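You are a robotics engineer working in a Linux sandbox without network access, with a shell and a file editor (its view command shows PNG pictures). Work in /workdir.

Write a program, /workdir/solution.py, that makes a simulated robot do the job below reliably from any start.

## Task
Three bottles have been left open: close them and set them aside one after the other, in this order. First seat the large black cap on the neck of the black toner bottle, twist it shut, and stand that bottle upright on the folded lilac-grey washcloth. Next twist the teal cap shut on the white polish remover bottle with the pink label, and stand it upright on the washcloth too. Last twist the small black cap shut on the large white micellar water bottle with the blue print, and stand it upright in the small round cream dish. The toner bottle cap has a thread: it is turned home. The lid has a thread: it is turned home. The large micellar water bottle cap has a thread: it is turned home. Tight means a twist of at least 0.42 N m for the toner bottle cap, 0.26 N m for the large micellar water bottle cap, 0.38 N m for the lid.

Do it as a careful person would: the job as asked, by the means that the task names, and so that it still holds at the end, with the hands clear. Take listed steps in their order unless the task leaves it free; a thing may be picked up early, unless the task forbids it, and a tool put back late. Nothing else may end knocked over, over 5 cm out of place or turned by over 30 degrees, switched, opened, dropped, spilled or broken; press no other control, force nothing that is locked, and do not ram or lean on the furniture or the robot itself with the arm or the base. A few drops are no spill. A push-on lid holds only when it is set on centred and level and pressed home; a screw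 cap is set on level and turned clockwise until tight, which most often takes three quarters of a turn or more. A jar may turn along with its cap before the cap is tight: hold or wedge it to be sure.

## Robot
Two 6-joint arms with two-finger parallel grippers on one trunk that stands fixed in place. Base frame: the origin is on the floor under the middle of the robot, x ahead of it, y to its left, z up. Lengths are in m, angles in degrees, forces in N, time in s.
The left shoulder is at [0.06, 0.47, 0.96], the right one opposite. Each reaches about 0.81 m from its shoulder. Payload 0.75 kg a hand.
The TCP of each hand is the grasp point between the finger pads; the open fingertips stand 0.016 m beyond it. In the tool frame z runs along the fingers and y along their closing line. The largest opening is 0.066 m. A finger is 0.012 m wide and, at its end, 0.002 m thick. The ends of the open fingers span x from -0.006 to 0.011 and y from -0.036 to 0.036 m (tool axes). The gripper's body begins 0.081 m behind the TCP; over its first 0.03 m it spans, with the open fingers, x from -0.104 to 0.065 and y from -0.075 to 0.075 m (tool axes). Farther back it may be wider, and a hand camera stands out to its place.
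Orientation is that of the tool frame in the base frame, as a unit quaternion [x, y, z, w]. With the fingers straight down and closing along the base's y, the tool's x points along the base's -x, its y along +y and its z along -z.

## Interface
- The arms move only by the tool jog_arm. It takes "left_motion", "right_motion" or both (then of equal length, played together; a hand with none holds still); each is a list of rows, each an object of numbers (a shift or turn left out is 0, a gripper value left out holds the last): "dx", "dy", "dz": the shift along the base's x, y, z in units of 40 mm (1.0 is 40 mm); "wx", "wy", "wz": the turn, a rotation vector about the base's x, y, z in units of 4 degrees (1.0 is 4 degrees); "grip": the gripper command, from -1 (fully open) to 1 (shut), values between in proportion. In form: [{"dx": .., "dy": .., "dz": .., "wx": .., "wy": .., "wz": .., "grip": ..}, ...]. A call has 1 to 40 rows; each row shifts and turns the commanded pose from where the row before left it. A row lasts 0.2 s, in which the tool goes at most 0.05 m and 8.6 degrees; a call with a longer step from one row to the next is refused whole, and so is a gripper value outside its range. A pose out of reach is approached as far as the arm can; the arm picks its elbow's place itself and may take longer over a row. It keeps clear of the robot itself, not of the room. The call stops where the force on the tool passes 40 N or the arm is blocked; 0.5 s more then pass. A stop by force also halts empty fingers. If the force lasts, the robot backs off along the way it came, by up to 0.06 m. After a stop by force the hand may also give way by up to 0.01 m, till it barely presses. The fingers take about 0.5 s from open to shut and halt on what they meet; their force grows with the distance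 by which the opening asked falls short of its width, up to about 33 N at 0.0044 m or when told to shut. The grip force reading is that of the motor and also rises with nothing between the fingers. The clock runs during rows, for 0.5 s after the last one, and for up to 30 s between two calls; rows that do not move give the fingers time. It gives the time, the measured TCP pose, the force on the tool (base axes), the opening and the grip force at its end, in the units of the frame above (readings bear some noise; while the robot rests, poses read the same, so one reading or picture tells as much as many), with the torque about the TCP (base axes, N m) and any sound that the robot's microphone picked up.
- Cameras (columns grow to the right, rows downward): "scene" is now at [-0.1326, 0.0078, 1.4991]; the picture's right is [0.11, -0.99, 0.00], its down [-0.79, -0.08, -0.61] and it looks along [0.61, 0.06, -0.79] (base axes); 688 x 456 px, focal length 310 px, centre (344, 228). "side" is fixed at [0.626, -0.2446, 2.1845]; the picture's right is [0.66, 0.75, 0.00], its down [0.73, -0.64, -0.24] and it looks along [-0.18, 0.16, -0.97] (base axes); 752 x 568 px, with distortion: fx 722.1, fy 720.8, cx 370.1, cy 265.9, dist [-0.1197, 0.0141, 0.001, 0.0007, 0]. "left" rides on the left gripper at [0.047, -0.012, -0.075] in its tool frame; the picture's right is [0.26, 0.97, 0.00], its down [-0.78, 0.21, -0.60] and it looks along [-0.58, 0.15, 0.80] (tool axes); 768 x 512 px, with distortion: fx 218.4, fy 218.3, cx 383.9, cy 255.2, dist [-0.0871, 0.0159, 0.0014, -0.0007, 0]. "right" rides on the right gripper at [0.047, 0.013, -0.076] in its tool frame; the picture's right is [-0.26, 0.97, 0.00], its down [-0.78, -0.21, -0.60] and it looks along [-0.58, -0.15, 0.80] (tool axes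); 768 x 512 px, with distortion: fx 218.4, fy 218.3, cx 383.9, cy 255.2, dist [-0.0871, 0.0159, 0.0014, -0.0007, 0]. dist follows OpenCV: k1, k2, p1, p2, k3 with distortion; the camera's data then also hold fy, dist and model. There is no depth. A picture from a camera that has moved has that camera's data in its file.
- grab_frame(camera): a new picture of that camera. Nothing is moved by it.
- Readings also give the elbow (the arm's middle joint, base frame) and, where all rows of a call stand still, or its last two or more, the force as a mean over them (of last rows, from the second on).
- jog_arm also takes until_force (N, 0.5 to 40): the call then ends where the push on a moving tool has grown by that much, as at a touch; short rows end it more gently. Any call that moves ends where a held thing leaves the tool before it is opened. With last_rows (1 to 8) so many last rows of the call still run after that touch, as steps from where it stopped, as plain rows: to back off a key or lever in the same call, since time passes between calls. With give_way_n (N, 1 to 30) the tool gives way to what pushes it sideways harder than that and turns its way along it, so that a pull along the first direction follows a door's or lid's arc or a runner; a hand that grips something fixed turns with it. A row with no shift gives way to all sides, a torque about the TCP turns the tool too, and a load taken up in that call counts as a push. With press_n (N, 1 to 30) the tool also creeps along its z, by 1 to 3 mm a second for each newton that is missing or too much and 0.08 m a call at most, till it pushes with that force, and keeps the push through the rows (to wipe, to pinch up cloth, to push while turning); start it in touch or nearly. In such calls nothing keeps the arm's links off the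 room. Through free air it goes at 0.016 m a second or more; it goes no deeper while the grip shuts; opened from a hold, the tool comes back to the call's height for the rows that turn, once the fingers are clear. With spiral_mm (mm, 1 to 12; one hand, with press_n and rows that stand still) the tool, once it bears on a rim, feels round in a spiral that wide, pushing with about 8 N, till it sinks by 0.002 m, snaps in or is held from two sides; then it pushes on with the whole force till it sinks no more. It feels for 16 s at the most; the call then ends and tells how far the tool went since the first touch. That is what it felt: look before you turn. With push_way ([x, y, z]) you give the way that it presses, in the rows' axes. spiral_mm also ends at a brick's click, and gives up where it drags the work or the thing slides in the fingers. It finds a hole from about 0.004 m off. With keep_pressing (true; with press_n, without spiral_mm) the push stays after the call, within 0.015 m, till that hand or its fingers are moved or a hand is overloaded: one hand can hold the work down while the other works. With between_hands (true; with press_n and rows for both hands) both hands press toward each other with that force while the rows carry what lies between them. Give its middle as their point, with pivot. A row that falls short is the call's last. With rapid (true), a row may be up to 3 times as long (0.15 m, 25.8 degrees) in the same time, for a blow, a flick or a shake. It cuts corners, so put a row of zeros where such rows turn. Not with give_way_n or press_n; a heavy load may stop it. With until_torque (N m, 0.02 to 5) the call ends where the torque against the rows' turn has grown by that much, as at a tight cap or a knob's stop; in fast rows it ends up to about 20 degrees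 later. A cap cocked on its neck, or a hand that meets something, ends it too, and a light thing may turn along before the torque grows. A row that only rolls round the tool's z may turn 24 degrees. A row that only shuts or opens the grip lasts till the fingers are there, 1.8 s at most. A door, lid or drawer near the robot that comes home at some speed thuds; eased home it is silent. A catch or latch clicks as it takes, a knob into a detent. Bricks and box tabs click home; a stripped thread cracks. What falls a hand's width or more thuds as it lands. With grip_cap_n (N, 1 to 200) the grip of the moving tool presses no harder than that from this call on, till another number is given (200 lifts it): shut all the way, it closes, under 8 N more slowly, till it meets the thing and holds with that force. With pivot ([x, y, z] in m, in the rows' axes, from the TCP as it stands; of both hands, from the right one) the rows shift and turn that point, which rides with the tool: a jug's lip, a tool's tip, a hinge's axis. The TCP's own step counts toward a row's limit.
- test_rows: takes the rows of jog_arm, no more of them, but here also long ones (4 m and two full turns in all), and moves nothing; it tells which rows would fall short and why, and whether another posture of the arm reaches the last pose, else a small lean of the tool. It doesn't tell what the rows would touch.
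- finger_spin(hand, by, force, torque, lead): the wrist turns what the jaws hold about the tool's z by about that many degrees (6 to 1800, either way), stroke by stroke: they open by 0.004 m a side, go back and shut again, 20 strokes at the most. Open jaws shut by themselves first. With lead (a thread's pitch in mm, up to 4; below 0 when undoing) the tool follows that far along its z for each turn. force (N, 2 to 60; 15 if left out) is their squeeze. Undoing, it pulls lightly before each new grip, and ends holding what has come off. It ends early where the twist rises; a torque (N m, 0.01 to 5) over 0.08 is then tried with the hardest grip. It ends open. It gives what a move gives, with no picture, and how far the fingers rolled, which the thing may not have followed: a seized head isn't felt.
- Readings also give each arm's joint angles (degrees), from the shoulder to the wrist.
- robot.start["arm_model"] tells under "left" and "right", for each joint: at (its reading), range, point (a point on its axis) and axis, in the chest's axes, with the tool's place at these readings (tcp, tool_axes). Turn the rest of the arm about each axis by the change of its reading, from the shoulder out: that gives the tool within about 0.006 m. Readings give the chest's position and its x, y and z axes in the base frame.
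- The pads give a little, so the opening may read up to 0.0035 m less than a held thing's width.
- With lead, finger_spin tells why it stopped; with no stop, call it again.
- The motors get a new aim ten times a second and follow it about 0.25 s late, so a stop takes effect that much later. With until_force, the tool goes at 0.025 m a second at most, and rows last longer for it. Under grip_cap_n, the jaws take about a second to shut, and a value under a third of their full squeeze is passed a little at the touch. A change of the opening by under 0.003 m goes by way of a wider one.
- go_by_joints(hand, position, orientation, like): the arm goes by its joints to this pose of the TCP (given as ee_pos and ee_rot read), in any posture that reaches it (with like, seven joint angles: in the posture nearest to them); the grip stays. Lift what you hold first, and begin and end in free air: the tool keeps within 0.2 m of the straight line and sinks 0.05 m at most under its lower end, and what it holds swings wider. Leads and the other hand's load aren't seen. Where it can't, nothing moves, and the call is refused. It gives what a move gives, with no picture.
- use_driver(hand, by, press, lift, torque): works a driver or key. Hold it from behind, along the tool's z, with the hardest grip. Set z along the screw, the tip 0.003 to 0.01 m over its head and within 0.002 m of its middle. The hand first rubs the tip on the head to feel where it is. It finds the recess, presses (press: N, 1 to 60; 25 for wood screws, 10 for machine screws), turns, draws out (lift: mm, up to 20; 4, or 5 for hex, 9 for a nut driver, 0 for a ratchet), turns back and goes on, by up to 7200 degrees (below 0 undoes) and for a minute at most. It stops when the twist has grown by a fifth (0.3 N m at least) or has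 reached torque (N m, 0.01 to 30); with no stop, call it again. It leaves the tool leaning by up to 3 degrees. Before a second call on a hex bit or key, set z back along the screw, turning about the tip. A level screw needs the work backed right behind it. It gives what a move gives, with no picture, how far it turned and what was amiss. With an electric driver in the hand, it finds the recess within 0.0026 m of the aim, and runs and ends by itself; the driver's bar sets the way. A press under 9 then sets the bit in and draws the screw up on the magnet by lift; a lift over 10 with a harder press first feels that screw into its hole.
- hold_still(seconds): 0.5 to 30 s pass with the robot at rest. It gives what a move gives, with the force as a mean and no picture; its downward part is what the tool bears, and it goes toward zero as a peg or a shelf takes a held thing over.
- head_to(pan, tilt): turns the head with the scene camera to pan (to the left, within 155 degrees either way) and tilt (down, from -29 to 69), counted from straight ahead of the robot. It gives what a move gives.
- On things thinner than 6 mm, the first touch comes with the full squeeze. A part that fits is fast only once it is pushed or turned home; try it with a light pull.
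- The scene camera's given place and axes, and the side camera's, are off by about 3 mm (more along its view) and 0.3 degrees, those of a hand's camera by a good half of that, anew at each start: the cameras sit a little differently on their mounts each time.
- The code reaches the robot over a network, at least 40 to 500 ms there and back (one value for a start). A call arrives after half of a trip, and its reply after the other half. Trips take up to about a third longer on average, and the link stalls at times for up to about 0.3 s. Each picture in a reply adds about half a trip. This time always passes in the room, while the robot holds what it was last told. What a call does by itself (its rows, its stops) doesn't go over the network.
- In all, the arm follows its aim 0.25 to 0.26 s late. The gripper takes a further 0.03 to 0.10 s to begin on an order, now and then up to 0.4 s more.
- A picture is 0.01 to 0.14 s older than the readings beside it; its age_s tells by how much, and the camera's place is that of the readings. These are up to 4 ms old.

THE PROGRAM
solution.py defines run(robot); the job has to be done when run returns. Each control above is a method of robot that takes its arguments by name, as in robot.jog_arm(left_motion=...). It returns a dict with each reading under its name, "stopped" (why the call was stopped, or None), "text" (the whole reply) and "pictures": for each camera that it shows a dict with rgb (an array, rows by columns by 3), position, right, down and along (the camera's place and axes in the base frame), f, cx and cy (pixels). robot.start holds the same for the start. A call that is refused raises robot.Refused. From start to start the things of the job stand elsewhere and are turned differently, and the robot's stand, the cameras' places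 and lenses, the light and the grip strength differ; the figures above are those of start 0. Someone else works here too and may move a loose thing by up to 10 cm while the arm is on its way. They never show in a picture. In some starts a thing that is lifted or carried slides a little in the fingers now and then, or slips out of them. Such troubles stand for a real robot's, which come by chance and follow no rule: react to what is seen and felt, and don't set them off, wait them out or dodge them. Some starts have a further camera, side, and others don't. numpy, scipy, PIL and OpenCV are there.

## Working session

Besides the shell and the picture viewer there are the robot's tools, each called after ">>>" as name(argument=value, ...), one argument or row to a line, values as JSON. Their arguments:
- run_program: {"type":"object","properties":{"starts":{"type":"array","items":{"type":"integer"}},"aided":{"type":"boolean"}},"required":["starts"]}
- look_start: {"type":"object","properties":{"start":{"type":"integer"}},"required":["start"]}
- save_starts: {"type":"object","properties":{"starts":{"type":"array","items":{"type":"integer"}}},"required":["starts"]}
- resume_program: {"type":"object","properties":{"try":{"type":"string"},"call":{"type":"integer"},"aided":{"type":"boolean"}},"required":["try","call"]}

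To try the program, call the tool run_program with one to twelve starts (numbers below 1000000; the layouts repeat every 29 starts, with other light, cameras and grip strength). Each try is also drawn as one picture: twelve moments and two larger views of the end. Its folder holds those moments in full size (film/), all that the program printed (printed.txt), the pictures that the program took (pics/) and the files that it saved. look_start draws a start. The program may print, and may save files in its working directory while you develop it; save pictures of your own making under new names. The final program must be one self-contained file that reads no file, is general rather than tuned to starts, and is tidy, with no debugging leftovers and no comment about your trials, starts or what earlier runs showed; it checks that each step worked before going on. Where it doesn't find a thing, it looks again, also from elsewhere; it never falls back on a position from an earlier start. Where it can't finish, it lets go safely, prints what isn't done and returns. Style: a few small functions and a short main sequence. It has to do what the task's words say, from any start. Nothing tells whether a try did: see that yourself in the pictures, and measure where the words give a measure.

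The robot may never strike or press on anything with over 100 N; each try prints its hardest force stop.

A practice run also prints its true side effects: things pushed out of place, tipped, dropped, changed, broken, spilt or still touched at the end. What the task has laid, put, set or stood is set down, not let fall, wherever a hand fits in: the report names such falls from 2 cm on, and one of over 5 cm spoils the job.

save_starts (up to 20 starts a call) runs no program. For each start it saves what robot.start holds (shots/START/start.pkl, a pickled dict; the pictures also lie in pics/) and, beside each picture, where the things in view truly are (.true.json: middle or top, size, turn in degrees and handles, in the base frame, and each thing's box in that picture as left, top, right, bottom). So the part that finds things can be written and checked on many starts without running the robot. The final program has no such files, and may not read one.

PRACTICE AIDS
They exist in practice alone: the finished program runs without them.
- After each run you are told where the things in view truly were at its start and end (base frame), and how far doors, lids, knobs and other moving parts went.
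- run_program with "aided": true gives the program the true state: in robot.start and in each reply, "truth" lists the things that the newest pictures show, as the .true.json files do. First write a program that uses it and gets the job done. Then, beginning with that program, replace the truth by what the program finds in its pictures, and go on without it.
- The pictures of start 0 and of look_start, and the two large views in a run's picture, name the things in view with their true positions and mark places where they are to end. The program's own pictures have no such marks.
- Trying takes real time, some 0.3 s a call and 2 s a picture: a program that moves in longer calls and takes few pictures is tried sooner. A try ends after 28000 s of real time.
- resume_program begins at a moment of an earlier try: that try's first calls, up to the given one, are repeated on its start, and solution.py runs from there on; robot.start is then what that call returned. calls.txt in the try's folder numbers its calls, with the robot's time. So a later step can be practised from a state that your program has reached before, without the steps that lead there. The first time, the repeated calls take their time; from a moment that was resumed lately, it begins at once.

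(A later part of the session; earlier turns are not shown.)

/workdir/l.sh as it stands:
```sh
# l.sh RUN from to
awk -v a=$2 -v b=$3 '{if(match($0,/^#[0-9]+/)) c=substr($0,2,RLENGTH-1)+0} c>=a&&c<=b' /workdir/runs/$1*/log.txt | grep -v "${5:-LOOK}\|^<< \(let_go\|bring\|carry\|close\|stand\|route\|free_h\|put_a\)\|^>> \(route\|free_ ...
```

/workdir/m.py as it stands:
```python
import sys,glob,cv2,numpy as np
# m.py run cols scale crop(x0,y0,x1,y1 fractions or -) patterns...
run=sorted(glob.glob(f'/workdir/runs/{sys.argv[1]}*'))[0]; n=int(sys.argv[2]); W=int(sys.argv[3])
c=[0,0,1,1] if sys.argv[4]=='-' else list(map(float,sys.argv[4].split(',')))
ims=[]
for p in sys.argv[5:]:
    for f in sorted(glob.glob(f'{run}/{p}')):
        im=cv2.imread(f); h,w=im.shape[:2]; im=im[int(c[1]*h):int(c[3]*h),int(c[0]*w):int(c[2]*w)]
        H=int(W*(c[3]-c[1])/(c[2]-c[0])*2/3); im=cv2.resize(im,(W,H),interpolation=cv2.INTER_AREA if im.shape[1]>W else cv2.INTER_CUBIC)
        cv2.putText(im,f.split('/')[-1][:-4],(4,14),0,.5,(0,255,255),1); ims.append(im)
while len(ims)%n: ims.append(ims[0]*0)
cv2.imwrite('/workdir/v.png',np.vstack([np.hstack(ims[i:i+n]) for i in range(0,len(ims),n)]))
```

>>> run_program(
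  starts=[112,101,102,103,104,105,106,107,108,109,110,111],
  aided=true,
)

```text
start 112: the program ran to its end; ended at 674 s after 365 calls; force stops 0; side effects: none; picture: runs/029_start112/film.png
truly, at the start (base frame, m): toner bottle middle [0.397, -0.107, 0.898], turned 4.0 degrees; washcloth middle [0.589, 0.247, 0.825], its own corners [[0.654, 0.393, 0.823], [0.438, 0.213, 0.823], [0.441, 0.207, 0.829], [0.656, 0.386, 0.829]], 53% lying open; polish remover bottle middle [0.484, -0.074, 0.886], turned 78.0 degrees; large micellar water bottle middle [0.534, -0.238, 0.887], turned -87.0 degrees; trinket dish middle [0.436, 0.091, 0.837], turned -35.0 degrees; room door middle [0.344, -0.746, 1.029], turned to 0.0 degrees (shut 0.0, open 92.0); toner bottle cap middle [0.304, -0.007, 0.84], turned -135.0 degrees; lid middle [0.346, 0.035, 0.829], turned -135.0 degrees; large micellar water bottle cap middle [0.396, 0.0, 0.829], turned -135.0 degrees; door knob middle [0.57, -0.52, 0.977], turned to -0.0 degrees (shut 0.0, open 50.0)
truly, at the end (base frame, m): toner bottle middle [0.627, 0.277, 0.906], turned 35.0 degrees; washcloth middle [0.59, 0.247, 0.825], its own corners [[0.654, 0.392, 0.823], [0.439, 0.213, 0.823], [0.441, 0.206, 0.829], [0.656, 0.386, 0.829]], 53% lying open; polish remover bottle middle [0.563, 0.219, 0.895], turned 102.0 degrees; large micellar water bottle middle [0.437, 0.089, 0.892], turned -57.0 degrees; trinket dish middle [0.436, 0.091, 0.837], turned -35.0 degrees; toner bottle cap middle [0.627, 0.277, 0.99], turned 130.0 degrees; lid middle [0.564, 0.219, 0.956], turned 151.0 degrees; door knob middle [0.57, -0.52, 0.977], turned to -0.0 degrees (shut 0.0, open 50.0); large micellar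 water bottle cap middle [0.437, 0.089, 0.954], turned 108.0 degrees; room door middle [0.344, -0.746, 1.029], turned to 0.0 degrees (shut 0.0, open 92.0)
truly, parts that move: room door turns from 0 (shut) to 92 (open) degrees: 0 at the start, 0 to 0 on the way, 0 at the end; door knob turns from 0 (shut) to 50 (open) degrees: -0 at the start, -0 to -0 on the way, -0 at the end; cold tap turns from 0 (shut) to 120 (open) degrees: 0 at the start, 0 to 0 on the way, 0 at the end; latch bolt slides from 0 (shut) to 13 (open) mm: -0 at the start, -0 to -0 on the way, -0 at the end; hot tap turns from 0 (shut) to 120 (open) degrees: 0 at the start, 0 to 0 on the way, 0 at the end; floss box lid turns from 0 (shut) to 110 (open) degrees: -0 at the start, -0 to -0 on the way, -0 at the end

start 101: the program ran to its end; ended at 541 s after 324 calls; force stops 0; side effects: none; picture: runs/029_start101/film.png
truly, at the start (base frame, m): toner bottle middle [0.351, -0.221, 0.898], turned 145.0 degrees; washcloth middle [0.589, 0.106, 0.825], its own corners [[0.654, 0.251, 0.823], [0.438, 0.071, 0.823], [0.441, 0.065, 0.829], [0.656, 0.245, 0.829]], 53% lying open; polish remover bottle middle [0.439, -0.206, 0.886], turned 106.0 degrees; large micellar water bottle middle [0.474, -0.327, 0.887], turned -75.0 degrees; trinket dish middle [0.45, -0.044, 0.837], turned -45.0 degrees; toner bottle cap middle [0.304, -0.148, 0.84], turned -135.0 degrees; large micellar water bottle cap middle [0.396, -0.141, 0.829], turned -135.0 degrees; lid middle [0.347, -0.106, 0.829], turned -135.0 degrees; door knob middle [0.57, -0.661, 0.977], turned to -0.0 degrees (shut 0.0, open 50.0)
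truly, at the end (base frame, m): toner bottle middle [0.633, 0.13, 0.906], turned -178.0 degrees; washcloth middle [0.589, 0.106, 0.825], its own corners [[0.654, 0.251, 0.823], [0.439, 0.071, 0.823], [0.441, 0.065, 0.829], [0.656, 0.245, 0.829]], 53% lying open; polish remover bottle middle [0.568, 0.074, 0.895], turned 142.0 degrees; large micellar water bottle middle [0.452, -0.048, 0.892], turned -27.0 degrees; trinket dish middle [0.451, -0.045, 0.837], turned -45.0 degrees; toner bottle cap middle [0.633, 0.131, 0.99], turned 80.0 degrees; large micellar water bottle cap middle [0.452, -0.048, 0.954], turned -155.0 degrees; lid middle [0.568, 0.074, 0.956], turned 136.0 degrees; fitness watch middle [0.693, 0.799, 0.829], turned -75.0 degrees
truly, parts that move: door knob turns from 0 (shut) to 50 (open) degrees: -0 at the start, -0 to -0 on the way, -0 at the end; cold tap turns from 0 (shut) to 120 (open) degrees: 0 at the start, 0 to 0 on the way, 0 at the end; hot tap turns from 0 (shut) to 120 (open) degrees: 0 at the start, 0 to 0 on the way, 0 at the end; floss box lid turns from 0 (shut) to 110 (open) degrees: -0 at the start, -0 to -0 on the way, -0 at the end; latch bolt slides from 0 (shut) to 13 (open) mm: -0 at the start, -0 to -0 on the way, -0 at the end

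start 102: the program ran to its end; ended at 444 s after 290 calls; force stops 0; side effects: none; picture: runs/029_start102/film.png
truly, at the start (base frame, m): toner bottle middle [0.363, -0.139, 0.898], turned 133.0 degrees; washcloth middle [0.589, 0.177, 0.825], its own corners [[0.654, 0.322, 0.823], [0.438, 0.142, 0.823], [0.441, 0.136, 0.829], [0.656, 0.316, 0.829]], 53% lying open; polish remover bottle middle [0.464, -0.107, 0.886], turned 128.0 degrees; large micellar water bottle middle [0.49, -0.274, 0.887], turned 41.0 degrees; trinket dish middle [0.462, 0.017, 0.837], turned -139.0 degrees; lid middle [0.346, -0.035, 0.829], turned -135.0 degrees; toner bottle cap middle [0.304, -0.078, 0.84], turned -135.0 degrees; large micellar water bottle cap middle [0.396, -0.071, 0.829], turned -135.0 degrees; door knob middle [0.57, -0.591, 0.977], turned to -0.0 degrees (shut 0.0, open 50.0)
truly, at the end (base frame, m): toner bottle middle [0.63, 0.206, 0.906], turned 169.0 degrees; washcloth middle [0.589, 0.177, 0.825], its own corners [[0.654, 0.322, 0.823], [0.439, 0.142, 0.823], [0.441, 0.136, 0.829], [0.656, 0.316, 0.829]], 53% lying open; polish remover bottle middle [0.566, 0.147, 0.895], turned 156.0 degrees; large micellar water bottle middle [0.46, 0.017, 0.892], turned 74.0 degrees; trinket dish middle [0.462, 0.017, 0.837], turned -139.0 degrees; toner bottle cap middle [0.63, 0.207, 0.99], turned 108.0 degrees; lid middle [0.566, 0.147, 0.956], turned 85.0 degrees; door knob middle [0.57, -0.591, 0.977], turned to -0.0 degrees (shut 0.0, open 50.0)
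truly, parts that move: door knob turns from 0 (shut) to 50 (open) degrees: -0 at the start, -0 to -0 on the way, -0 at the end; cold tap turns from 0 (shut) to 120 (open) degrees: 0 at the start, 0 to 0 on the way, 0 at the end; hot tap turns from 0 (shut) to 120 (open) degrees: 0 at the start, 0 to 0 on the way, 0 at the end; floss box lid turns from 0 (shut) to 110 (open) degrees: -0 at the start, -0 to -0 on the way, -0 at the end; latch bolt slides from 0 (shut) to 13 (open) mm: -0 at the start, -0 to -0 on the way, -0 at the end

start 103: the program ran to its end; ended at 511 s after 303 calls; force stops 0; side effects: none; picture: runs/029_start103/film.png
truly, at the start (base frame, m): toner bottle middle [0.419, -0.15, 0.898], turned 113.0 degrees; washcloth middle [0.66, 0.177, 0.825], its own corners [[0.724, 0.322, 0.823], [0.509, 0.142, 0.823], [0.512, 0.136, 0.829], [0.726, 0.316, 0.829]], 53% lying open; polish remover bottle middle [0.508, -0.127, 0.886], turned -164.0 degrees; large micellar water bottle middle [0.566, -0.231, 0.887], turned 49.0 degrees; trinket dish middle [0.537, -0.002, 0.837], turned 93.0 degrees; toner bottle cap middle [0.375, -0.078, 0.84], turned -135.0 degrees; lid middle [0.417, -0.035, 0.829], turned -135.0 degrees; large micellar water bottle cap middle [0.467, -0.071, 0.829], turned -135.0 degrees
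truly, at the end (base frame, m): toner bottle middle [0.698, 0.198, 0.906], turned 144.0 degrees; washcloth middle [0.66, 0.177, 0.825], its own corners [[0.724, 0.322, 0.823], [0.509, 0.142, 0.823], [0.512, 0.136, 0.829], [0.726, 0.316, 0.829]], 53% lying open; polish remover bottle middle [0.628, 0.145, 0.895], turned -139.0 degrees; large micellar water bottle middle [0.534, -0.003, 0.892], turned 80.0 degrees; trinket dish middle [0.537, -0.002, 0.837], turned 93.0 degrees; toner bottle cap middle [0.698, 0.198, 0.99], turned 103.0 degrees; lid middle [0.627, 0.146, 0.956], turned 33.0 degrees
truly, parts that move: door knob turns from 0 (shut) to 50 (open) degrees: -0 at the start, -0 to -0 on the way, -0 at the end; cold tap turns from 0 (shut) to 120 (open) degrees: 0 at the start, 0 to 0 on the way, 0 at the end; latch bolt slides from 0 (shut) to 13 (open) mm: -0 at the start, -0 to -0 on the way, -0 at the end; hot tap turns from 0 (shut) to 120 (open) degrees: 0 at the start, 0 to 0 on the way, 0 at the end; floss box lid turns from 0 (shut) to 110 (open) degrees: -0 at the start, -0 to -0 on the way, -0 at the end

start 104: the program ran to its end; ended at 637 s after 383 calls; force stops 0; side effects: ring dish was pushed out of place; picture: runs/029_start104/film.png
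truly, at the start (base frame, m): toner bottle middle [0.33, -0.103, 0.898], turned -82.0 degrees; washcloth middle [0.554, 0.212, 0.825], its own corners [[0.618, 0.357, 0.823], [0.403, 0.177, 0.823], [0.405, 0.171, 0.829], [0.62, 0.351, 0.829]], 53% lying open; polish remover bottle middle [0.457, -0.09, 0.886], turned 139.0 degrees; large micellar water bottle middle [0.472, -0.204, 0.887], turned 59.0 degrees; trinket dish middle [0.422, 0.037, 0.837], turned -45.0 degrees; toner bottle cap middle [0.269, -0.042, 0.84], turned -135.0 degrees; lid middle [0.311, 0.0, 0.829], turned -135.0 degrees; large micellar water bottle cap middle [0.361, -0.035, 0.829], turned -135.0 degrees
truly, at the end (base frame, m): toner bottle middle [0.589, 0.237, 0.906], turned -47.0 degrees; washcloth middle [0.554, 0.212, 0.825], its own corners [[0.618, 0.357, 0.823], [0.403, 0.177, 0.823], [0.406, 0.171, 0.829], [0.62, 0.351, 0.829]], 53% lying open; polish remover bottle middle [0.523, 0.188, 0.895], turned -178.0 degrees; large micellar water bottle middle [0.384, 0.074, 0.892], turned 76.0 degrees; trinket dish middle [0.385, 0.074, 0.837], turned -40.0 degrees; toner bottle cap middle [0.589, 0.238, 0.99], turned 106.0 degrees; lid middle [0.523, 0.189, 0.956], turned 94.0 degrees; door knob middle [0.534, -0.555, 0.977], turned to -0.0 degrees (shut 0.0, open 50.0); large micellar water bottle cap middle [0.384, 0.074, 0.954], turned 90.0 degrees; room door middle [0.309, -0.781, 1.029], turned to 0.0 degrees (shut 0.0, open 92.0)
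truly, parts that move: door knob turns from 0 (shut) to 50 (open) degrees: -0 at the start, -0 to -0 on the way, -0 at the end; room door turns from 0 (shut) to 92 (open) degrees: 0 at the start, 0 to 0 on the way, 0 at the end; cold tap turns from 0 (shut) to 120 (open) degrees: 0 at the start, 0 to 0 on the way, 0 at the end; hot tap turns from 0 (shut) to 120 (open) degrees: 0 at the start, 0 to 0 on the way, 0 at the end; floss box lid turns from 0 (shut) to 110 (open) degrees: -0 at the start, -0 to -0 on the way, -0 at the end
Trouble: the left hand has no firm hold of the polish remover bottle
Trouble: something is in the way of the left hand
Trouble: the left hand has no firm hold of the polish remover bottle
Trouble: the dish is not where it was

start 105: the program ran to its end; ended at 565 s after 301 calls; force stops 0; side effects: none; picture: runs/029_start105/film.png
truly, at the start (base frame, m): toner bottle middle [0.385, -0.159, 0.898], turned -58.0 degrees; washcloth middle [0.589, 0.177, 0.825], its own corners [[0.654, 0.322, 0.823], [0.438, 0.142, 0.823], [0.441, 0.136, 0.829], [0.656, 0.316, 0.829]], 53% lying open; polish remover bottle middle [0.468, -0.124, 0.886], turned -177.0 degrees; large micellar water bottle middle [0.509, -0.263, 0.887], turned 98.0 degrees; trinket dish middle [0.422, 0.039, 0.837], turned -158.0 degrees; toner bottle cap middle [0.304, -0.078, 0.84], turned -135.0 degrees; lid middle [0.346, -0.035, 0.829], turned -135.0 degrees; large micellar water bottle cap middle [0.396, -0.071, 0.829], turned -135.0 degrees; door knob middle [0.57, -0.591, 0.977], turned to -0.0 degrees (shut 0.0, open 50.0)
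truly, at the end (base frame, m): toner bottle middle [0.625, 0.203, 0.906], turned -21.0 degrees; washcloth middle [0.589, 0.177, 0.825], its own corners [[0.654, 0.322, 0.823], [0.439, 0.142, 0.823], [0.441, 0.136, 0.829], [0.656, 0.316, 0.829]], 52% lying open; polish remover bottle middle [0.561, 0.148, 0.895], turned -148.0 degrees; large micellar water bottle middle [0.424, 0.038, 0.892], turned 124.0 degrees; trinket dish middle [0.422, 0.039, 0.837], turned -158.0 degrees; toner bottle cap middle [0.624, 0.203, 0.99], turned 122.0 degrees; lid middle [0.561, 0.149, 0.956], turned 8.0 degrees; door knob middle [0.57, -0.591, 0.977], turned to -0.0 degrees (shut 0.0, open 50.0); large micellar water bottle cap middle [0.424, 0.038, 0.954], turned 99.0 degrees
truly, parts that move: door knob turns from 0 (shut) to 50 (open) degrees: -0 at the start, -0 to -0 on the way, -0 at the end; cold tap turns from 0 (shut) to 120 (open) degrees: 0 at the start, 0 to 0 on the way, 0 at the end; hot tap turns from 0 (shut) to 120 (open) degrees: 0 at the start, 0 to 0 on the way, 0 at the end; floss box lid turns from 0 (shut) to 110 (open) degrees: -0 at the start, -0 to -0 on the way, -0 at the end

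start 106: the program ran to its end; ended at 473 s after 316 calls; force stops 0; side effects: none; picture: runs/029_start106/film.png
truly, at the start (base frame, m): toner bottle middle [0.397, -0.086, 0.898], turned -90.0 degrees; washcloth middle [0.625, 0.212, 0.825], its own corners [[0.689, 0.357, 0.823], [0.474, 0.177, 0.823], [0.476, 0.171, 0.829], [0.691, 0.351, 0.829]], 53% lying open; polish remover bottle middle [0.508, -0.088, 0.886], turned 178.0 degrees; large micellar water bottle middle [0.57, -0.201, 0.887], turned -3.0 degrees; trinket dish middle [0.496, 0.048, 0.837], turned -123.0 degrees; toner bottle cap middle [0.339, -0.042, 0.84], turned -135.0 degrees; lid middle [0.382, 0.0, 0.829], turned -135.0 degrees; large micellar water bottle cap middle [0.431, -0.035, 0.829], turned -135.0 degrees
truly, at the end (base frame, m): toner bottle middle [0.669, 0.238, 0.906], turned -53.0 degrees; washcloth middle [0.625, 0.212, 0.825], its own corners [[0.689, 0.357, 0.823], [0.474, 0.177, 0.823], [0.477, 0.171, 0.829], [0.691, 0.351, 0.829]], 52% lying open; polish remover bottle middle [0.597, 0.191, 0.895], turned -154.0 degrees; large micellar water bottle middle [0.495, 0.046, 0.892], turned 28.0 degrees; trinket dish middle [0.496, 0.048, 0.837], turned -123.0 degrees; toner bottle cap middle [0.669, 0.236, 0.99], turned 111.0 degrees; lid middle [0.596, 0.191, 0.956], turned 84.0 degrees; large micellar water bottle cap middle [0.495, 0.046, 0.954], turned 106.0 degrees; door knob middle [0.605, -0.555, 0.977], turned to -0.0 degrees (shut 0.0, open 50.0)
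truly, parts that move: door knob turns from 0 (shut) to 50 (open) degrees: -0 at the start, -0 to -0 on the way, -0 at the end; cold tap turns from 0 (shut) to 120 (open) degrees: 0 at the start, 0 to 0 on the way, 0 at the end; latch bolt slides from 0 (shut) to 13 (open) mm: -0 at the start, -0 to -0 on the way, -0 at the end; hot tap turns from 0 (shut) to 120 (open) degrees: 0 at the start, 0 to 0 on the way, 0 at the end; floss box lid turns from 0 (shut) to 110 (open) degrees: -0 at the start, -0 to -0 on the way, -0 at the end

start 107: the program ran to its end; ended at 427 s after 271 calls; force stops 0; side effects: none; picture: runs/029_start107/film.png
truly, at the start (base frame, m): toner bottle middle [0.314, -0.105, 0.898], turned -22.0 degrees; washcloth middle [0.554, 0.212, 0.825], its own corners [[0.618, 0.357, 0.823], [0.403, 0.177, 0.823], [0.405, 0.171, 0.829], [0.62, 0.351, 0.829]], 53% lying open; polish remover bottle middle [0.442, -0.115, 0.886], turned -27.0 degrees; large micellar water bottle middle [0.434, -0.221, 0.887], turned -169.0 degrees; trinket dish middle [0.428, 0.049, 0.837], turned 118.0 degrees; lid middle [0.311, 0.0, 0.829], turned -135.0 degrees; toner bottle cap middle [0.269, -0.042, 0.84], turned -135.0 degrees; large micellar water bottle cap middle [0.361, -0.035, 0.829], turned -135.0 degrees; door knob middle [0.534, -0.555, 0.977], turned to -0.0 degrees (shut 0.0, open 50.0)
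truly, at the end (base frame, m): toner bottle middle [0.589, 0.237, 0.906], turned 15.0 degrees; washcloth middle [0.554, 0.212, 0.825], its own corners [[0.618, 0.357, 0.823], [0.403, 0.177, 0.823], [0.406, 0.171, 0.829], [0.62, 0.351, 0.829]], 53% lying open; polish remover bottle middle [0.527, 0.185, 0.895], turned -4.0 degrees; large micellar water bottle middle [0.425, 0.048, 0.892], turned -148.0 degrees; trinket dish middle [0.428, 0.049, 0.837], turned 118.0 degrees; toner bottle cap middle [0.589, 0.237, 0.99], turned 112.0 degrees; lid middle [0.527, 0.184, 0.956], turned 73.0 degrees; door knob middle [0.534, -0.555, 0.977], turned to -0.0 degrees (shut 0.0, open 50.0); large micellar water bottle cap middle [0.425, 0.048, 0.954], turned 94.0 degrees; room door middle [0.309, -0.781, 1.029], turned to 0.0 degrees (shut 0.0, open 92.0)
truly, parts that move: door knob turns from 0 (shut) to 50 (open) degrees: -0 at the start, -0 to -0 on the way, -0 at the end; room door turns from 0 (shut) to 92 (open) degrees: 0 at the start, 0 to 0 on the way, 0 at the end; cold tap turns from 0 (shut) to 120 (open) degrees: 0 at the start, 0 to 0 on the way, 0 at the end; hot tap turns from 0 (shut) to 120 (open) degrees: 0 at the start, 0 to 0 on the way, 0 at the end; floss box lid turns from 0 (shut) to 110 (open) degrees: -0 at the start, -0 to -0 on the way, -0 at the end; latch bolt slides from 0 (shut) to 13 (open) mm: -0 at the start, -0 to -0 on the way, -0 at the end

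start 108: the program ran to its end; ended at 505 s after 290 calls; force stops 0; side effects: none; picture: runs/029_start108/film.png
truly, at the start (base frame, m): toner bottle middle [0.367, -0.128, 0.898], turned -3.0 degrees; washcloth middle [0.589, 0.177, 0.825], its own corners [[0.654, 0.322, 0.823], [0.438, 0.142, 0.823], [0.441, 0.136, 0.829], [0.656, 0.316, 0.829]], 53% lying open; polish remover bottle middle [0.508, -0.17, 0.886], turned -75.0 degrees; large micellar water bottle middle [0.538, -0.292, 0.887], turned 171.0 degrees; trinket dish middle [0.428, 0.033, 0.837], turned 159.0 degrees; toner bottle cap middle [0.304, -0.078, 0.84], turned -135.0 degrees; large micellar water bottle cap middle [0.396, -0.071, 0.829], turned -135.0 degrees; lid middle [0.346, -0.035, 0.829], turned -135.0 degrees; latch bolt middle [0.609, -0.55, 0.977], slid to -0.0 (shut 0.0, open 0.013); door knob middle [0.57, -0.591, 0.977], turned to -0.0 degrees (shut 0.0, open 50.0)
truly, at the end (base frame, m): toner bottle middle [0.63, 0.205, 0.906], turned 34.0 degrees; washcloth middle [0.59, 0.177, 0.825], its own corners [[0.654, 0.322, 0.823], [0.439, 0.142, 0.823], [0.441, 0.136, 0.829], [0.656, 0.316, 0.829]], 52% lying open; polish remover bottle middle [0.566, 0.149, 0.895], turned -35.0 degrees; large micellar water bottle middle [0.43, 0.033, 0.892], turned -160.0 degrees; trinket dish middle [0.428, 0.033, 0.837], turned 159.0 degrees; toner bottle cap middle [0.63, 0.206, 0.99], turned 98.0 degrees; lid middle [0.565, 0.149, 0.956], turned 10.0 degrees; door knob middle [0.57, -0.591, 0.977], turned to -0.0 degrees (shut 0.0, open 50.0)
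truly, parts that move: latch bolt slides from 0 (shut) to 13 (open) mm: -0 at the start, -0 to -0 on the way, -0 at the end; door knob turns from 0 (shut) to 50 (open) degrees: -0 at the start, -0 to -0 on the way, -0 at the end; cold tap turns from 0 (shut) to 120 (open) degrees: 0 at the start, 0 to 0 on the way, 0 at the end; hot tap turns from 0 (shut) to 120 (open) degrees: 0 at the start, 0 to 0 on the way, 0 at the end; floss box lid turns from 0 (shut) to 110 (open) degrees: -0 at the start, -0 to -0 on the way, -0 at the end

start 109: the program ran to its end; ended at 484 s after 288 calls; force stops 0; side effects: none; picture: runs/029_start109/film.png
truly, at the start (base frame, m): toner bottle middle [0.332, -0.161, 0.898], turned -4.0 degrees; washcloth middle [0.554, 0.141, 0.825], its own corners [[0.618, 0.286, 0.823], [0.403, 0.107, 0.823], [0.405, 0.1, 0.829], [0.62, 0.28, 0.829]], 53% lying open; polish remover bottle middle [0.428, -0.142, 0.886], turned 64.0 degrees; large micellar water bottle middle [0.467, -0.264, 0.887], turned 128.0 degrees; trinket dish middle [0.393, -0.006, 0.837], turned 134.0 degrees; lid middle [0.311, -0.071, 0.829], turned -135.0 degrees; toner bottle cap middle [0.269, -0.113, 0.84], turned -135.0 degrees; large micellar water bottle cap middle [0.361, -0.106, 0.829], turned -135.0 degrees; door knob middle [0.534, -0.626, 0.977], turned to -0.0 degrees (shut 0.0, open 50.0)
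truly, at the end (base frame, m): toner bottle middle [0.589, 0.172, 0.906], turned 25.0 degrees; washcloth middle [0.554, 0.141, 0.825], its own corners [[0.618, 0.286, 0.823], [0.404, 0.106, 0.823], [0.406, 0.1, 0.829], [0.62, 0.28, 0.829]], 53% lying open; polish remover bottle middle [0.528, 0.112, 0.895], turned 85.0 degrees; large micellar water bottle middle [0.393, -0.005, 0.892], turned 158.0 degrees; trinket dish middle [0.393, -0.006, 0.837], turned 134.0 degrees; toner bottle cap middle [0.589, 0.173, 0.99], turned 84.0 degrees; lid middle [0.529, 0.112, 0.956], turned -175.0 degrees; large micellar water bottle cap middle [0.393, -0.005, 0.954], turned 116.0 degrees; door knob middle [0.534, -0.626, 0.977], turned to -0.0 degrees (shut 0.0, open 50.0); fitness watch middle [0.657, 0.835, 0.829], turned -75.0 degrees
truly, parts that move: door knob turns from 0 (shut) to 50 (open) degrees: -0 at the start, -0 to -0 on the way, -0 at the end; cold tap turns from 0 (shut) to 120 (open) degrees: 0 at the start, 0 to 0 on the way, 0 at the end; hot tap turns from 0 (shut) to 120 (open) degrees: 0 at the start, 0 to 0 on the way, 0 at the end; floss box lid turns from 0 (shut) to 110 (open) degrees: -0 at the start, -0 to -0 on the way, -0 at the end

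start 110: the program ran to its end; ended at 364 s after 242 calls; force stops 0; side effects: none; picture: runs/029_start110/film.png
truly, at the start (base frame, m): toner bottle middle [0.361, -0.141, 0.898], turned 55.0 degrees; washcloth middle [0.589, 0.177, 0.825], its own corners [[0.654, 0.322, 0.823], [0.438, 0.142, 0.823], [0.441, 0.136, 0.829], [0.656, 0.316, 0.829]], 53% lying open; polish remover bottle middle [0.455, -0.129, 0.886], turned -107.0 degrees; large micellar water bottle middle [0.513, -0.278, 0.887], turned 135.0 degrees; trinket dish middle [0.445, 0.007, 0.837], turned -135.0 degrees; toner bottle cap middle [0.304, -0.078, 0.84], turned -135.0 degrees; lid middle [0.346, -0.035, 0.829], turned -135.0 degrees; large micellar water bottle cap middle [0.396, -0.071, 0.829], turned -135.0 degrees; door knob middle [0.57, -0.591, 0.977], turned to -0.0 degrees (shut 0.0, open 50.0)
truly, at the end (base frame, m): toner bottle middle [0.622, 0.203, 0.906], turned 91.0 degrees; washcloth middle [0.59, 0.177, 0.825], its own corners [[0.654, 0.322, 0.823], [0.439, 0.142, 0.823], [0.441, 0.136, 0.829], [0.656, 0.316, 0.829]], 53% lying open; polish remover bottle middle [0.349, -0.025, 0.886], turned -88.0 degrees; large micellar water bottle middle [0.513, -0.278, 0.887], turned 135.0 degrees; trinket dish middle [0.445, 0.007, 0.837], turned -135.0 degrees; toner bottle cap middle [0.623, 0.202, 0.99], turned 111.0 degrees; lid middle [0.349, -0.025, 0.948], turned 0.0 degrees; large micellar water bottle cap middle [0.395, -0.07, 0.829], turned -134.0 degrees; door knob middle [0.57, -0.591, 0.977], turned to -0.0 degrees (shut 0.0, open 50.0)
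truly, parts that move: door knob turns from 0 (shut) to 50 (open) degrees: -0 at the start, -0 to -0 on the way, -0 at the end; cold tap turns from 0 (shut) to 120 (open) degrees: 0 at the start, 0 to 0 on the way, 0 at the end; hot tap turns from 0 (shut) to 120 (open) degrees: 0 at the start, 0 to 0 on the way, 0 at the end; floss box lid turns from 0 (shut) to 110 (open) degrees: -0 at the start, -0 to -0 on the way, -0 at the end
Trouble: the right hand has no firm hold of the polish remover bottle
Trouble: the left hand has no firm hold of the polish remover bottle
Trouble: the left hand has no firm hold of the polish remover bottle
Trouble: the left hand has no firm hold of the polish remover bottle
Trouble: the left hand has no firm hold of the polish remover bottle
Trouble: the left hand has no firm hold of the polish remover bottle
Trouble: the left hand has no firm hold of the polish remover bottle
Trouble: the left hand has no firm hold of the polish remover bottle
Trouble: the left hand has no firm hold of the polish remover bottle
Trouble: the left hand has no firm hold of the polish remover bottle
Trouble: the left hand has no firm hold of the polish remover bottle
Trouble: the left hand has no firm hold of the polish remover bottle
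Trouble: the left hand has no firm hold of the polish remover bottle
Not done: the polish remover bottle is closed, but was not seen at its place
Not done: the micellar water bottle is not closed

start 111: the program ran to its end; ended at 559 s after 317 calls; force stops 0; side effects: none; picture: runs/029_start111/film.png
truly, at the start (base frame, m): toner bottle middle [0.403, -0.208, 0.898], turned 125.0 degrees; washcloth middle [0.625, 0.141, 0.825], its own corners [[0.689, 0.287, 0.823], [0.474, 0.107, 0.823], [0.476, 0.101, 0.829], [0.691, 0.28, 0.829]], 53% lying open; polish remover bottle middle [0.512, -0.245, 0.886], turned -141.0 degrees; large micellar water bottle middle [0.557, -0.335, 0.887], turned 106.0 degrees; trinket dish middle [0.477, 0.001, 0.837], turned 132.0 degrees; toner bottle cap middle [0.339, -0.113, 0.84], turned -135.0 degrees; lid middle [0.382, -0.071, 0.829], turned -135.0 degrees; large micellar water bottle cap middle [0.431, -0.106, 0.829], turned -135.0 degrees; door knob middle [0.605, -0.626, 0.977], turned to -0.0 degrees (shut 0.0, open 50.0)
truly, at the end (base frame, m): toner bottle middle [0.665, 0.172, 0.906], turned 166.0 degrees; washcloth middle [0.625, 0.141, 0.825], its own corners [[0.689, 0.287, 0.823], [0.474, 0.107, 0.823], [0.476, 0.101, 0.829], [0.691, 0.28, 0.829]], 53% lying open; polish remover bottle middle [0.603, 0.114, 0.895], turned -127.0 degrees; large micellar water bottle middle [0.48, 0.0, 0.892], turned 159.0 degrees; trinket dish middle [0.477, 0.001, 0.837], turned 132.0 degrees; toner bottle cap middle [0.666, 0.173, 0.99], turned 97.0 degrees; lid middle [0.603, 0.115, 0.956], turned 38.0 degrees; large micellar water bottle cap middle [0.48, 0.0, 0.954], turned -152.0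 degrees
truly, parts that move: door knob turns from 0 (shut) to 50 (open) degrees: -0 at the start, -0 to -0 on the way, -0 at the end; cold tap turns from 0 (shut) to 120 (open) degrees: 0 at the start, 0 to 0 on the way, 0 at the end; hot tap turns from 0 (shut) to 120 (open) degrees: 0 at the start, 0 to 0 on the way, 0 at the end; floss box lid turns from 0 (shut) to 110 (open) degrees: -0 at the start, -0 to -0 on the way, -0 at the end
```

```bash
cd /workdir && python3 r.py 029 | uniq -f3 | cut -c1-190; grep -n "no firm hold" runs/029_start110/log.txt | head -5
```

```text
029_start101 [+] 101>109 n4 T0.74 g33 | [S+] 105>117 n5 T0.62 g33 | [S+] 107>112 n3 T0.49 g33 
029_start102 [+] 105>116 n5 T0.71 g33 | [S+] 104>116 n5 T0.61 g33 | [+] 108>121 n5 T0.53 g33 
029_start103 [+] 103>118 n6 T0.76 g31 | [+] 103>128 n8 T0.63 g31 | [S+] 106>114 n4 T0.52 g30 
      HELD micellar water bottle False 0.43 [19.1 -0.4 93.5] [-0.221 -0.001 -0.975] foot [ 0.5659 -0.2331 0.8598] err[ 0.9 -0.5 -3.2] yaw 50 tilt 0 z[0.863, 0.997]
029_start104 [+] 100>120 n7 T0.72 g32 | [S+] 100>116 n6 T0.67 g32 | [S+] 105>114 n4 T0.49 g33 
     !! work_on #168 the left hand has no firm hold of the polish remover bottle
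      HELD polish remover bottle False 0.24 [75. -5.1 12.3] [-0.985 0.007 -0.175] foot [ 0.3784 -0.1375 0.8688] err[-7.6 -5.6 45.2] yaw 152 tilt 1 z[0.823, 0.957]
     !! free_hands #172 something is in the way of the left hand
     !! free_hands #174 the left hand has no firm hold of the polish remover bottle
     !! work_on #318 the dish is not where it was
     #328 MOVED trinket dish [0.374, 0.055, 0.837] (#327) [0.384, 0.074, 0.838] 2
029_start105 [+] 102>110 n4 T0.71 g31 | [+] 106>117 n5 T0.74 g31 | [+] 109>113 n3 T0.49 g31 
029_start106 [+] 102>110 n4 T0.68 g30 | [+] 102>114 n5 T0.68 g29 | [S+] 101>110 n4 T0.49 g30 
029_start107 [+] 102>118 n6 T0.66 g33 | [+] 105>125 n7 T0.69 g33 | [+] 106>118 n5 T0.54 g33 
029_start108 [+] 105>112 n4 T0.65 g32 | [+] 106>121 n6 T0.68 g33 | [S+] 99>108 n4 T0.56 g33 
029_start109 [+] 105>124 n7 T0.78 g33 | [S+] 104>116 n5 T0.62 g32 | [S+] 108>112 n3 T0.61 g34 
029_start110 [+] 99>111 n5 T0.68 g33 | [S+] 103>127 n8 T0.65 g33 
     !! work_on #111 the right hand has no firm hold of the polish remover bottle
     !! work_on #209 the left hand has no firm hold of the polish remover bottle
      HELD polish remover bottle False 0.07 [70.6 4.8 17. ] [-0.979 -0.031 -0.2 ] foot [ 0.4363 -0.0592 0.8891] err[ 7.9 3.8 52.5] yaw -87 tilt 3 z[0.835, 0.972]
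     !! free_hands #211 the left hand has no firm hold of the polish remover bottle
      HELD polish remover bottle False 0.06 [70.6 4.8 17. ] [-0.979 -0.031 -0.2 ] foot [ 0.4367 -0.0586 0.8888] err[ 8.5 3.6 52.2] yaw -86 tilt 4 z[0.835, 0.972]
     !! free_hands #213 the left hand has no firm hold of the polish remover bottle
      HELD polish remover bottle False 0.05 [70.6 4.8 17. ] [-0.979 -0.031 -0.2 ] foot [ 0.4363 -0.0587 0.8887] err[ 9. 3.4 52.1] yaw -86 tilt 4 z[0.835, 0.972]
     !! free_hands #215 the left hand has no firm hold of the polish remover bottle
      HELD polish remover bottle False 0.08 [70.6 4.8 17. ] [-0.979 -0.031 -0.2 ] foot [ 0.4373 -0.0584 0.8885] err[ 9.3 4.1 51.9] yaw -86 tilt 4 z[0.834, 0.971]
     !! free_hands #217 the left hand has no firm hold of the polish remover bottle
      HELD polish remover bottle False 0.13 [70.6 4.8 17. ] [-0.979 -0.031 -0.2 ] foot [ 0.4386 -0.0601 0.8881] err[ 9.8 2.7 51.5] yaw -86 tilt 4 z[0.834, 0.971]
     !! free_hands #219 the left hand has no firm hold of the polish remover bottle
     m hold of the polish remover bottle
Trouble: the left hand has no firm hold of the polish remover bottle
Not done: the polish remover bottle is closed, but was not seen at its place
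Not done: the micellar water bottle is not closed
029_start111 [+] 103>115 n5 T0.65 g33 | [+] 105>117 n5 T0.67 g33 | [+] 103>112 n4 T0.50 g33 
029_start112 [+] 102>122 n7 T0.71 g33 | [S+] 103>131 n9 T0.63 g33 | [S- S+] 101>109 n4 T0.54 g33 
249:!! carry #111 the right hand has no firm hold of the polish remover bottle
250:!! bring #111 the right hand has no firm hold of the polish remover bottle
251:!! work_on #111 the right hand has no firm hold of the polish remover bottle
460:!! carry #209 the left hand has no firm hold of the polish remover bottle
461:!! stand #209 the left hand has no firm hold of the polish remover bottle
```

```bash
cd /workdir && sh l.sh 029_start110 203 213 220; echo; sh l.sh 029_start104 162 182 220; python3 m.py 029_start110 3 600 "0.25,0.15,0.75,0.8" 'fit_206*' 'fit_208*' 'fit_210*'
```

```text
#203 313s R5 p [.3859 -.1271 1.0482] F [-13.1 -14.8 -8.3] T-.04 o .066 .1 q [.7 96.4 126.2] miss [.8 .2 8.9]
#204 318s R19 p [.2446 -.3472 1.1091] F [8.4 7.3 6.2] T-.01 o .066 .0 q [1.9 99.7 -.4] miss [-1.5 1.8 10. ]
>> stand #204 polish remover bottle
>> carry #204 polish remover bottle
#205 320s L6 p [.3843 -.1254 .9323] F [-.5 1.1 -10.9] T-.02 o .0446 32.7 q [.6 -22.4 -1.4] miss [-2.3 1.1 -12.1]
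 HELD polish remover bottle True .71 [70.7 3.2 16. ] [-.98 -.02 -.196] foot [.3906 -.1253 .8678] err[6.4 -1.6 -.7] yaw -92 tilt 1 z[.868 1.002]
#207 322s L2 p [.385 -.1271 .9435] F [-2.8 2.3 -11.1] T.05 o .0446 32.3 q [.1 -21.8 -1.3] miss [.1 -. -1. ]
 HELD polish remover bottle True .71 [70.6 4.8 17. ] [-.979 -.031 -.2 ] foot [.3938 -.1276 .879 ] err[7.1 -2.4 -.6] yaw -92 tilt 0 z[.879 1.013]
#209 325s L7 p [.4267 -.0587 .9536] F [6.9 -13.9 -.5] T.06 o .0257 32.7 q [-.3 -27.4 -.8] miss [.2 -1.2 9. ]
!! carry #209 the left hand has no firm hold of the polish remover bottle
!! work_on #209 the left hand has no firm hold of the polish remover bottle
>> free_hands #209
>> put_away #209 polish remover bottle
 HELD polish remover bottle False .07 [70.6 4.8 17. ] [-.979 -.031 -.2 ] foot [.4363 -.0592 .8891] err[7.9 3.8 52.5] yaw -87 tilt 3 z[.835 .972]
<< free_place #210 [.3692 -.023 .82 ] | pol [.4363 -.0592 .8891] err[7.9 3.8 52.5] yaw -87 tilt 3 z[.835 .972]
>> carry #210 polish remover bottle
#211 327s L1 p [.4273 -.058 .9533] F [5.8 -4.7 5.0] T-.06 o .0257 32.9 q [.0 -27.4 -.8] miss [.6 .7 8.8]
!! carry #211 the left hand has no firm hold of the polish remover bottle
>> free_hands #211
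>> put_away #211 polish remover bottle
 HELD polish remover bottle False .06 [70.6 4.8 17. ] [-.979 -.031 -.2 ] foot [.4367 -.0586 .8888] err[8.5 3.6 52.2] yaw -86 tilt 4 z[.835 .972]
<< free_place #212 [.3692 -.023 .82 ] | pol [.4367 -.0586 .8888] err[8.5 3.6 52.2] yaw -86 tilt 4 z[.835 .972]
>> carry #212 polish remover bottle
#213 329s L1 p [.4268 -.0582 .9532] F [-2.6 3.0 8.6] T.0 o .0257 32.6 q [-.2 -27.4 -.8] miss [-.5 -.2 8.7]
!! carry #213 the left hand has no firm hold of the polish remover bottle
>> free_hands #213
>> put_away #213 polish remover bottle



#162 290s R1 p [.3827 -.1278 .9584] F [-1.5 -1.5 -1.4] T.55 o .0262 31.7 q [1.3 78.6 112.7]
#163 291s R1 p [.3825 -.1276 .9584] F [-4.5 -5.1 -4.8] T.67 o .0258 31.6 q [1.3 78.6 116.3]
<< tighten #163 | tea [.3822 -.1371 .94 ] err[-2.8 -5.3 1. ] yaw 55 tilt 0 z[.939 .957]
>> let_go #163 teal cap
#164 292s R2 p [.3824 -.1275 .9587] F [.6 1.4 -7.4] T-.24 o .0258 31.6 q [1.1 78.7 115.9] miss [-.1 .1 .3]
#165 294s R4g p [.3828 -.1275 .9597] F [-2.0 -1.8 -8.2] T.0 o .0661 .1 q [.9 78.7 115.2]
#166 296s R5 p [.3839 -.127 1.0498] F [-14.1 -14.4 -9.2] T.01 o .0661 .1 q [.9 92.8 114.5] miss [1.2 .5 9.3]
#167 300s R17 p [.2512 -.3401 1.1111] F [8.1 6.6 7.0] T-.03 o .0661 .0 q [1.7 97.3 -.1] miss [-.5 2.7 10.8]
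>> stand #167 polish remover bottle
>> carry #167 polish remover bottle
#168 303s L6 p [.3894 -.1347 .9384] F [-.1 -1.4 -9.7] T-.01 o .0239 33.3 q [.1 -19.7 -.1] miss [1.4 1.7 -11.3]
!! carry #168 the left hand has no firm hold of the polish remover bottle
!! work_on #168 the left hand has no firm hold of the polish remover bottle
>> free_hands #168
>> put_away #168 polish remover bottle
 HELD polish remover bottle False .24 [75. -5.1 12.3] [-.985 .007 -.175] foot [.3784 -.1375 .8688] err[-7.6 -5.6 45.2] yaw 152 tilt 1 z[.823 .957]
<< free_place #169 [.3737 -.143 .82 ] | pol [.3784 -.1375 .8688] err[-7.6 -5.6 45.2] yaw 152 tilt 1 z[.823 .957]
>> set_down #169 polish remover bottle
#170 305s L1 p [.3856 -.1383 .9418] F [-9.3 16.7 2.9] T.02 o .0239 33.4 q [.3 -20.5 -.2] miss [.9 2. 3.4]
#171 306s L1 p [.3851 -.1404 .9369] F [-8.2 15.2 3.7] T-.04 o .0239 33.7 q [-.1 -21.5 .2] miss [.4 -. -1.4]
#172 308s L6 p [.3878 -.1457 .9351] F [-7.6 14.0 17.0] T.05 o .0239 33.3 q [-.4 -27.5 .2] miss [3. -4.8 39.6]
!! set_down #172 something is in the way of the left hand
>> free_hands #172
>> put_away #172 polish remover bottle
 HELD polish remover bottle True .46 [109.9 -5.3 15.5] [-.983 -.006 -.186] foot [.3804 -.1545 .8307] err[-9.1 -6.4 10.9] yaw 151 tilt 0 z[.82 .953]
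<< free_place #173 [.3666 -.1501 .82 ] | pol [.3804 -.1545 .8307] err[-9.1 -6.4 10.9] yaw 151 tilt 0 z[.82 .953]
>> carry #173 polish remover bottle
#174 310s L3 p [.3867 -.1433 .9356] F [3.4 -5.0 -7.8] T.0 o .0239 33.7 q [-.7 -17.7 .8] miss [-1.1 1.5 -29. ]
!! carry #174 the left hand has no firm hold of the polish remover bottle
>> free_hands #174
>> put_away #174 polish remover bottle
 HELD polish remover bottle True .53 [110.3 -4.4 13.8] [-.982 -.015 -.189] foot [.3726 -.1397 .8311] err[-11.5 -1.5 10.6] yaw 151 tilt 1 z[.82 .954]
<< free_place #175 [.3737 -.143 .82 ] | pol [.3726 -.1397 .8311] err[-11.5 -1.5 10.6] yaw 151 tilt 1 z[.82 .954]
>> set_down #175 polish remover bottle
#176 312s L1 p [.3876 -.1446 .9356] F [-8.5 17.1 5.5] T.01 o .0239 32.7 q [-.5 -19.3 .8] miss [-.2 2.1 . ]
#177 313s L1 p [.3887 -.1475 .9356] F [-7.7 17.8 7.3] T-.03 o .0239 33.0 q [.5 -21.5 -.3] miss [1. -.5 5.2]
#178 314s L1 p [.3887 -.1478 .9356] F [-.8 .3 9.2] T-.02 o .0239 33.2 q [1.1 -21.6 -.9] miss [1. -.8 5.2]
#179 315s L1 p [.3887 -.1478 .9356] F [-2.3 4.0 7.7] T.07 o .0236 32.6 q [-1.0 -21.6 .9] miss [.8 -.9 5.2]
#180 316s L1 p [.3884 -.1479 .9356] F [2.4 -3.2 9.0] T.02 o .0236 33.1 q [1.3 -21.5 -1.1] miss [.7 -.9 5.2]
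#181 317s L1 p [.3885 -.1477 .9356] F [3.6 -6.7 9.6] T-.03 o .0236 32.5 q [-.5 -21.3 .5] miss [.7 -.8 5.2]
#182 320s L12 PRESS p [.3884 -.1472 .9356] F [4.0 -4.8 6.8] T-.05 o .0236 33.5 q [-.4 -20.5 .5]
>> let_go #182 polish remover bottle
```

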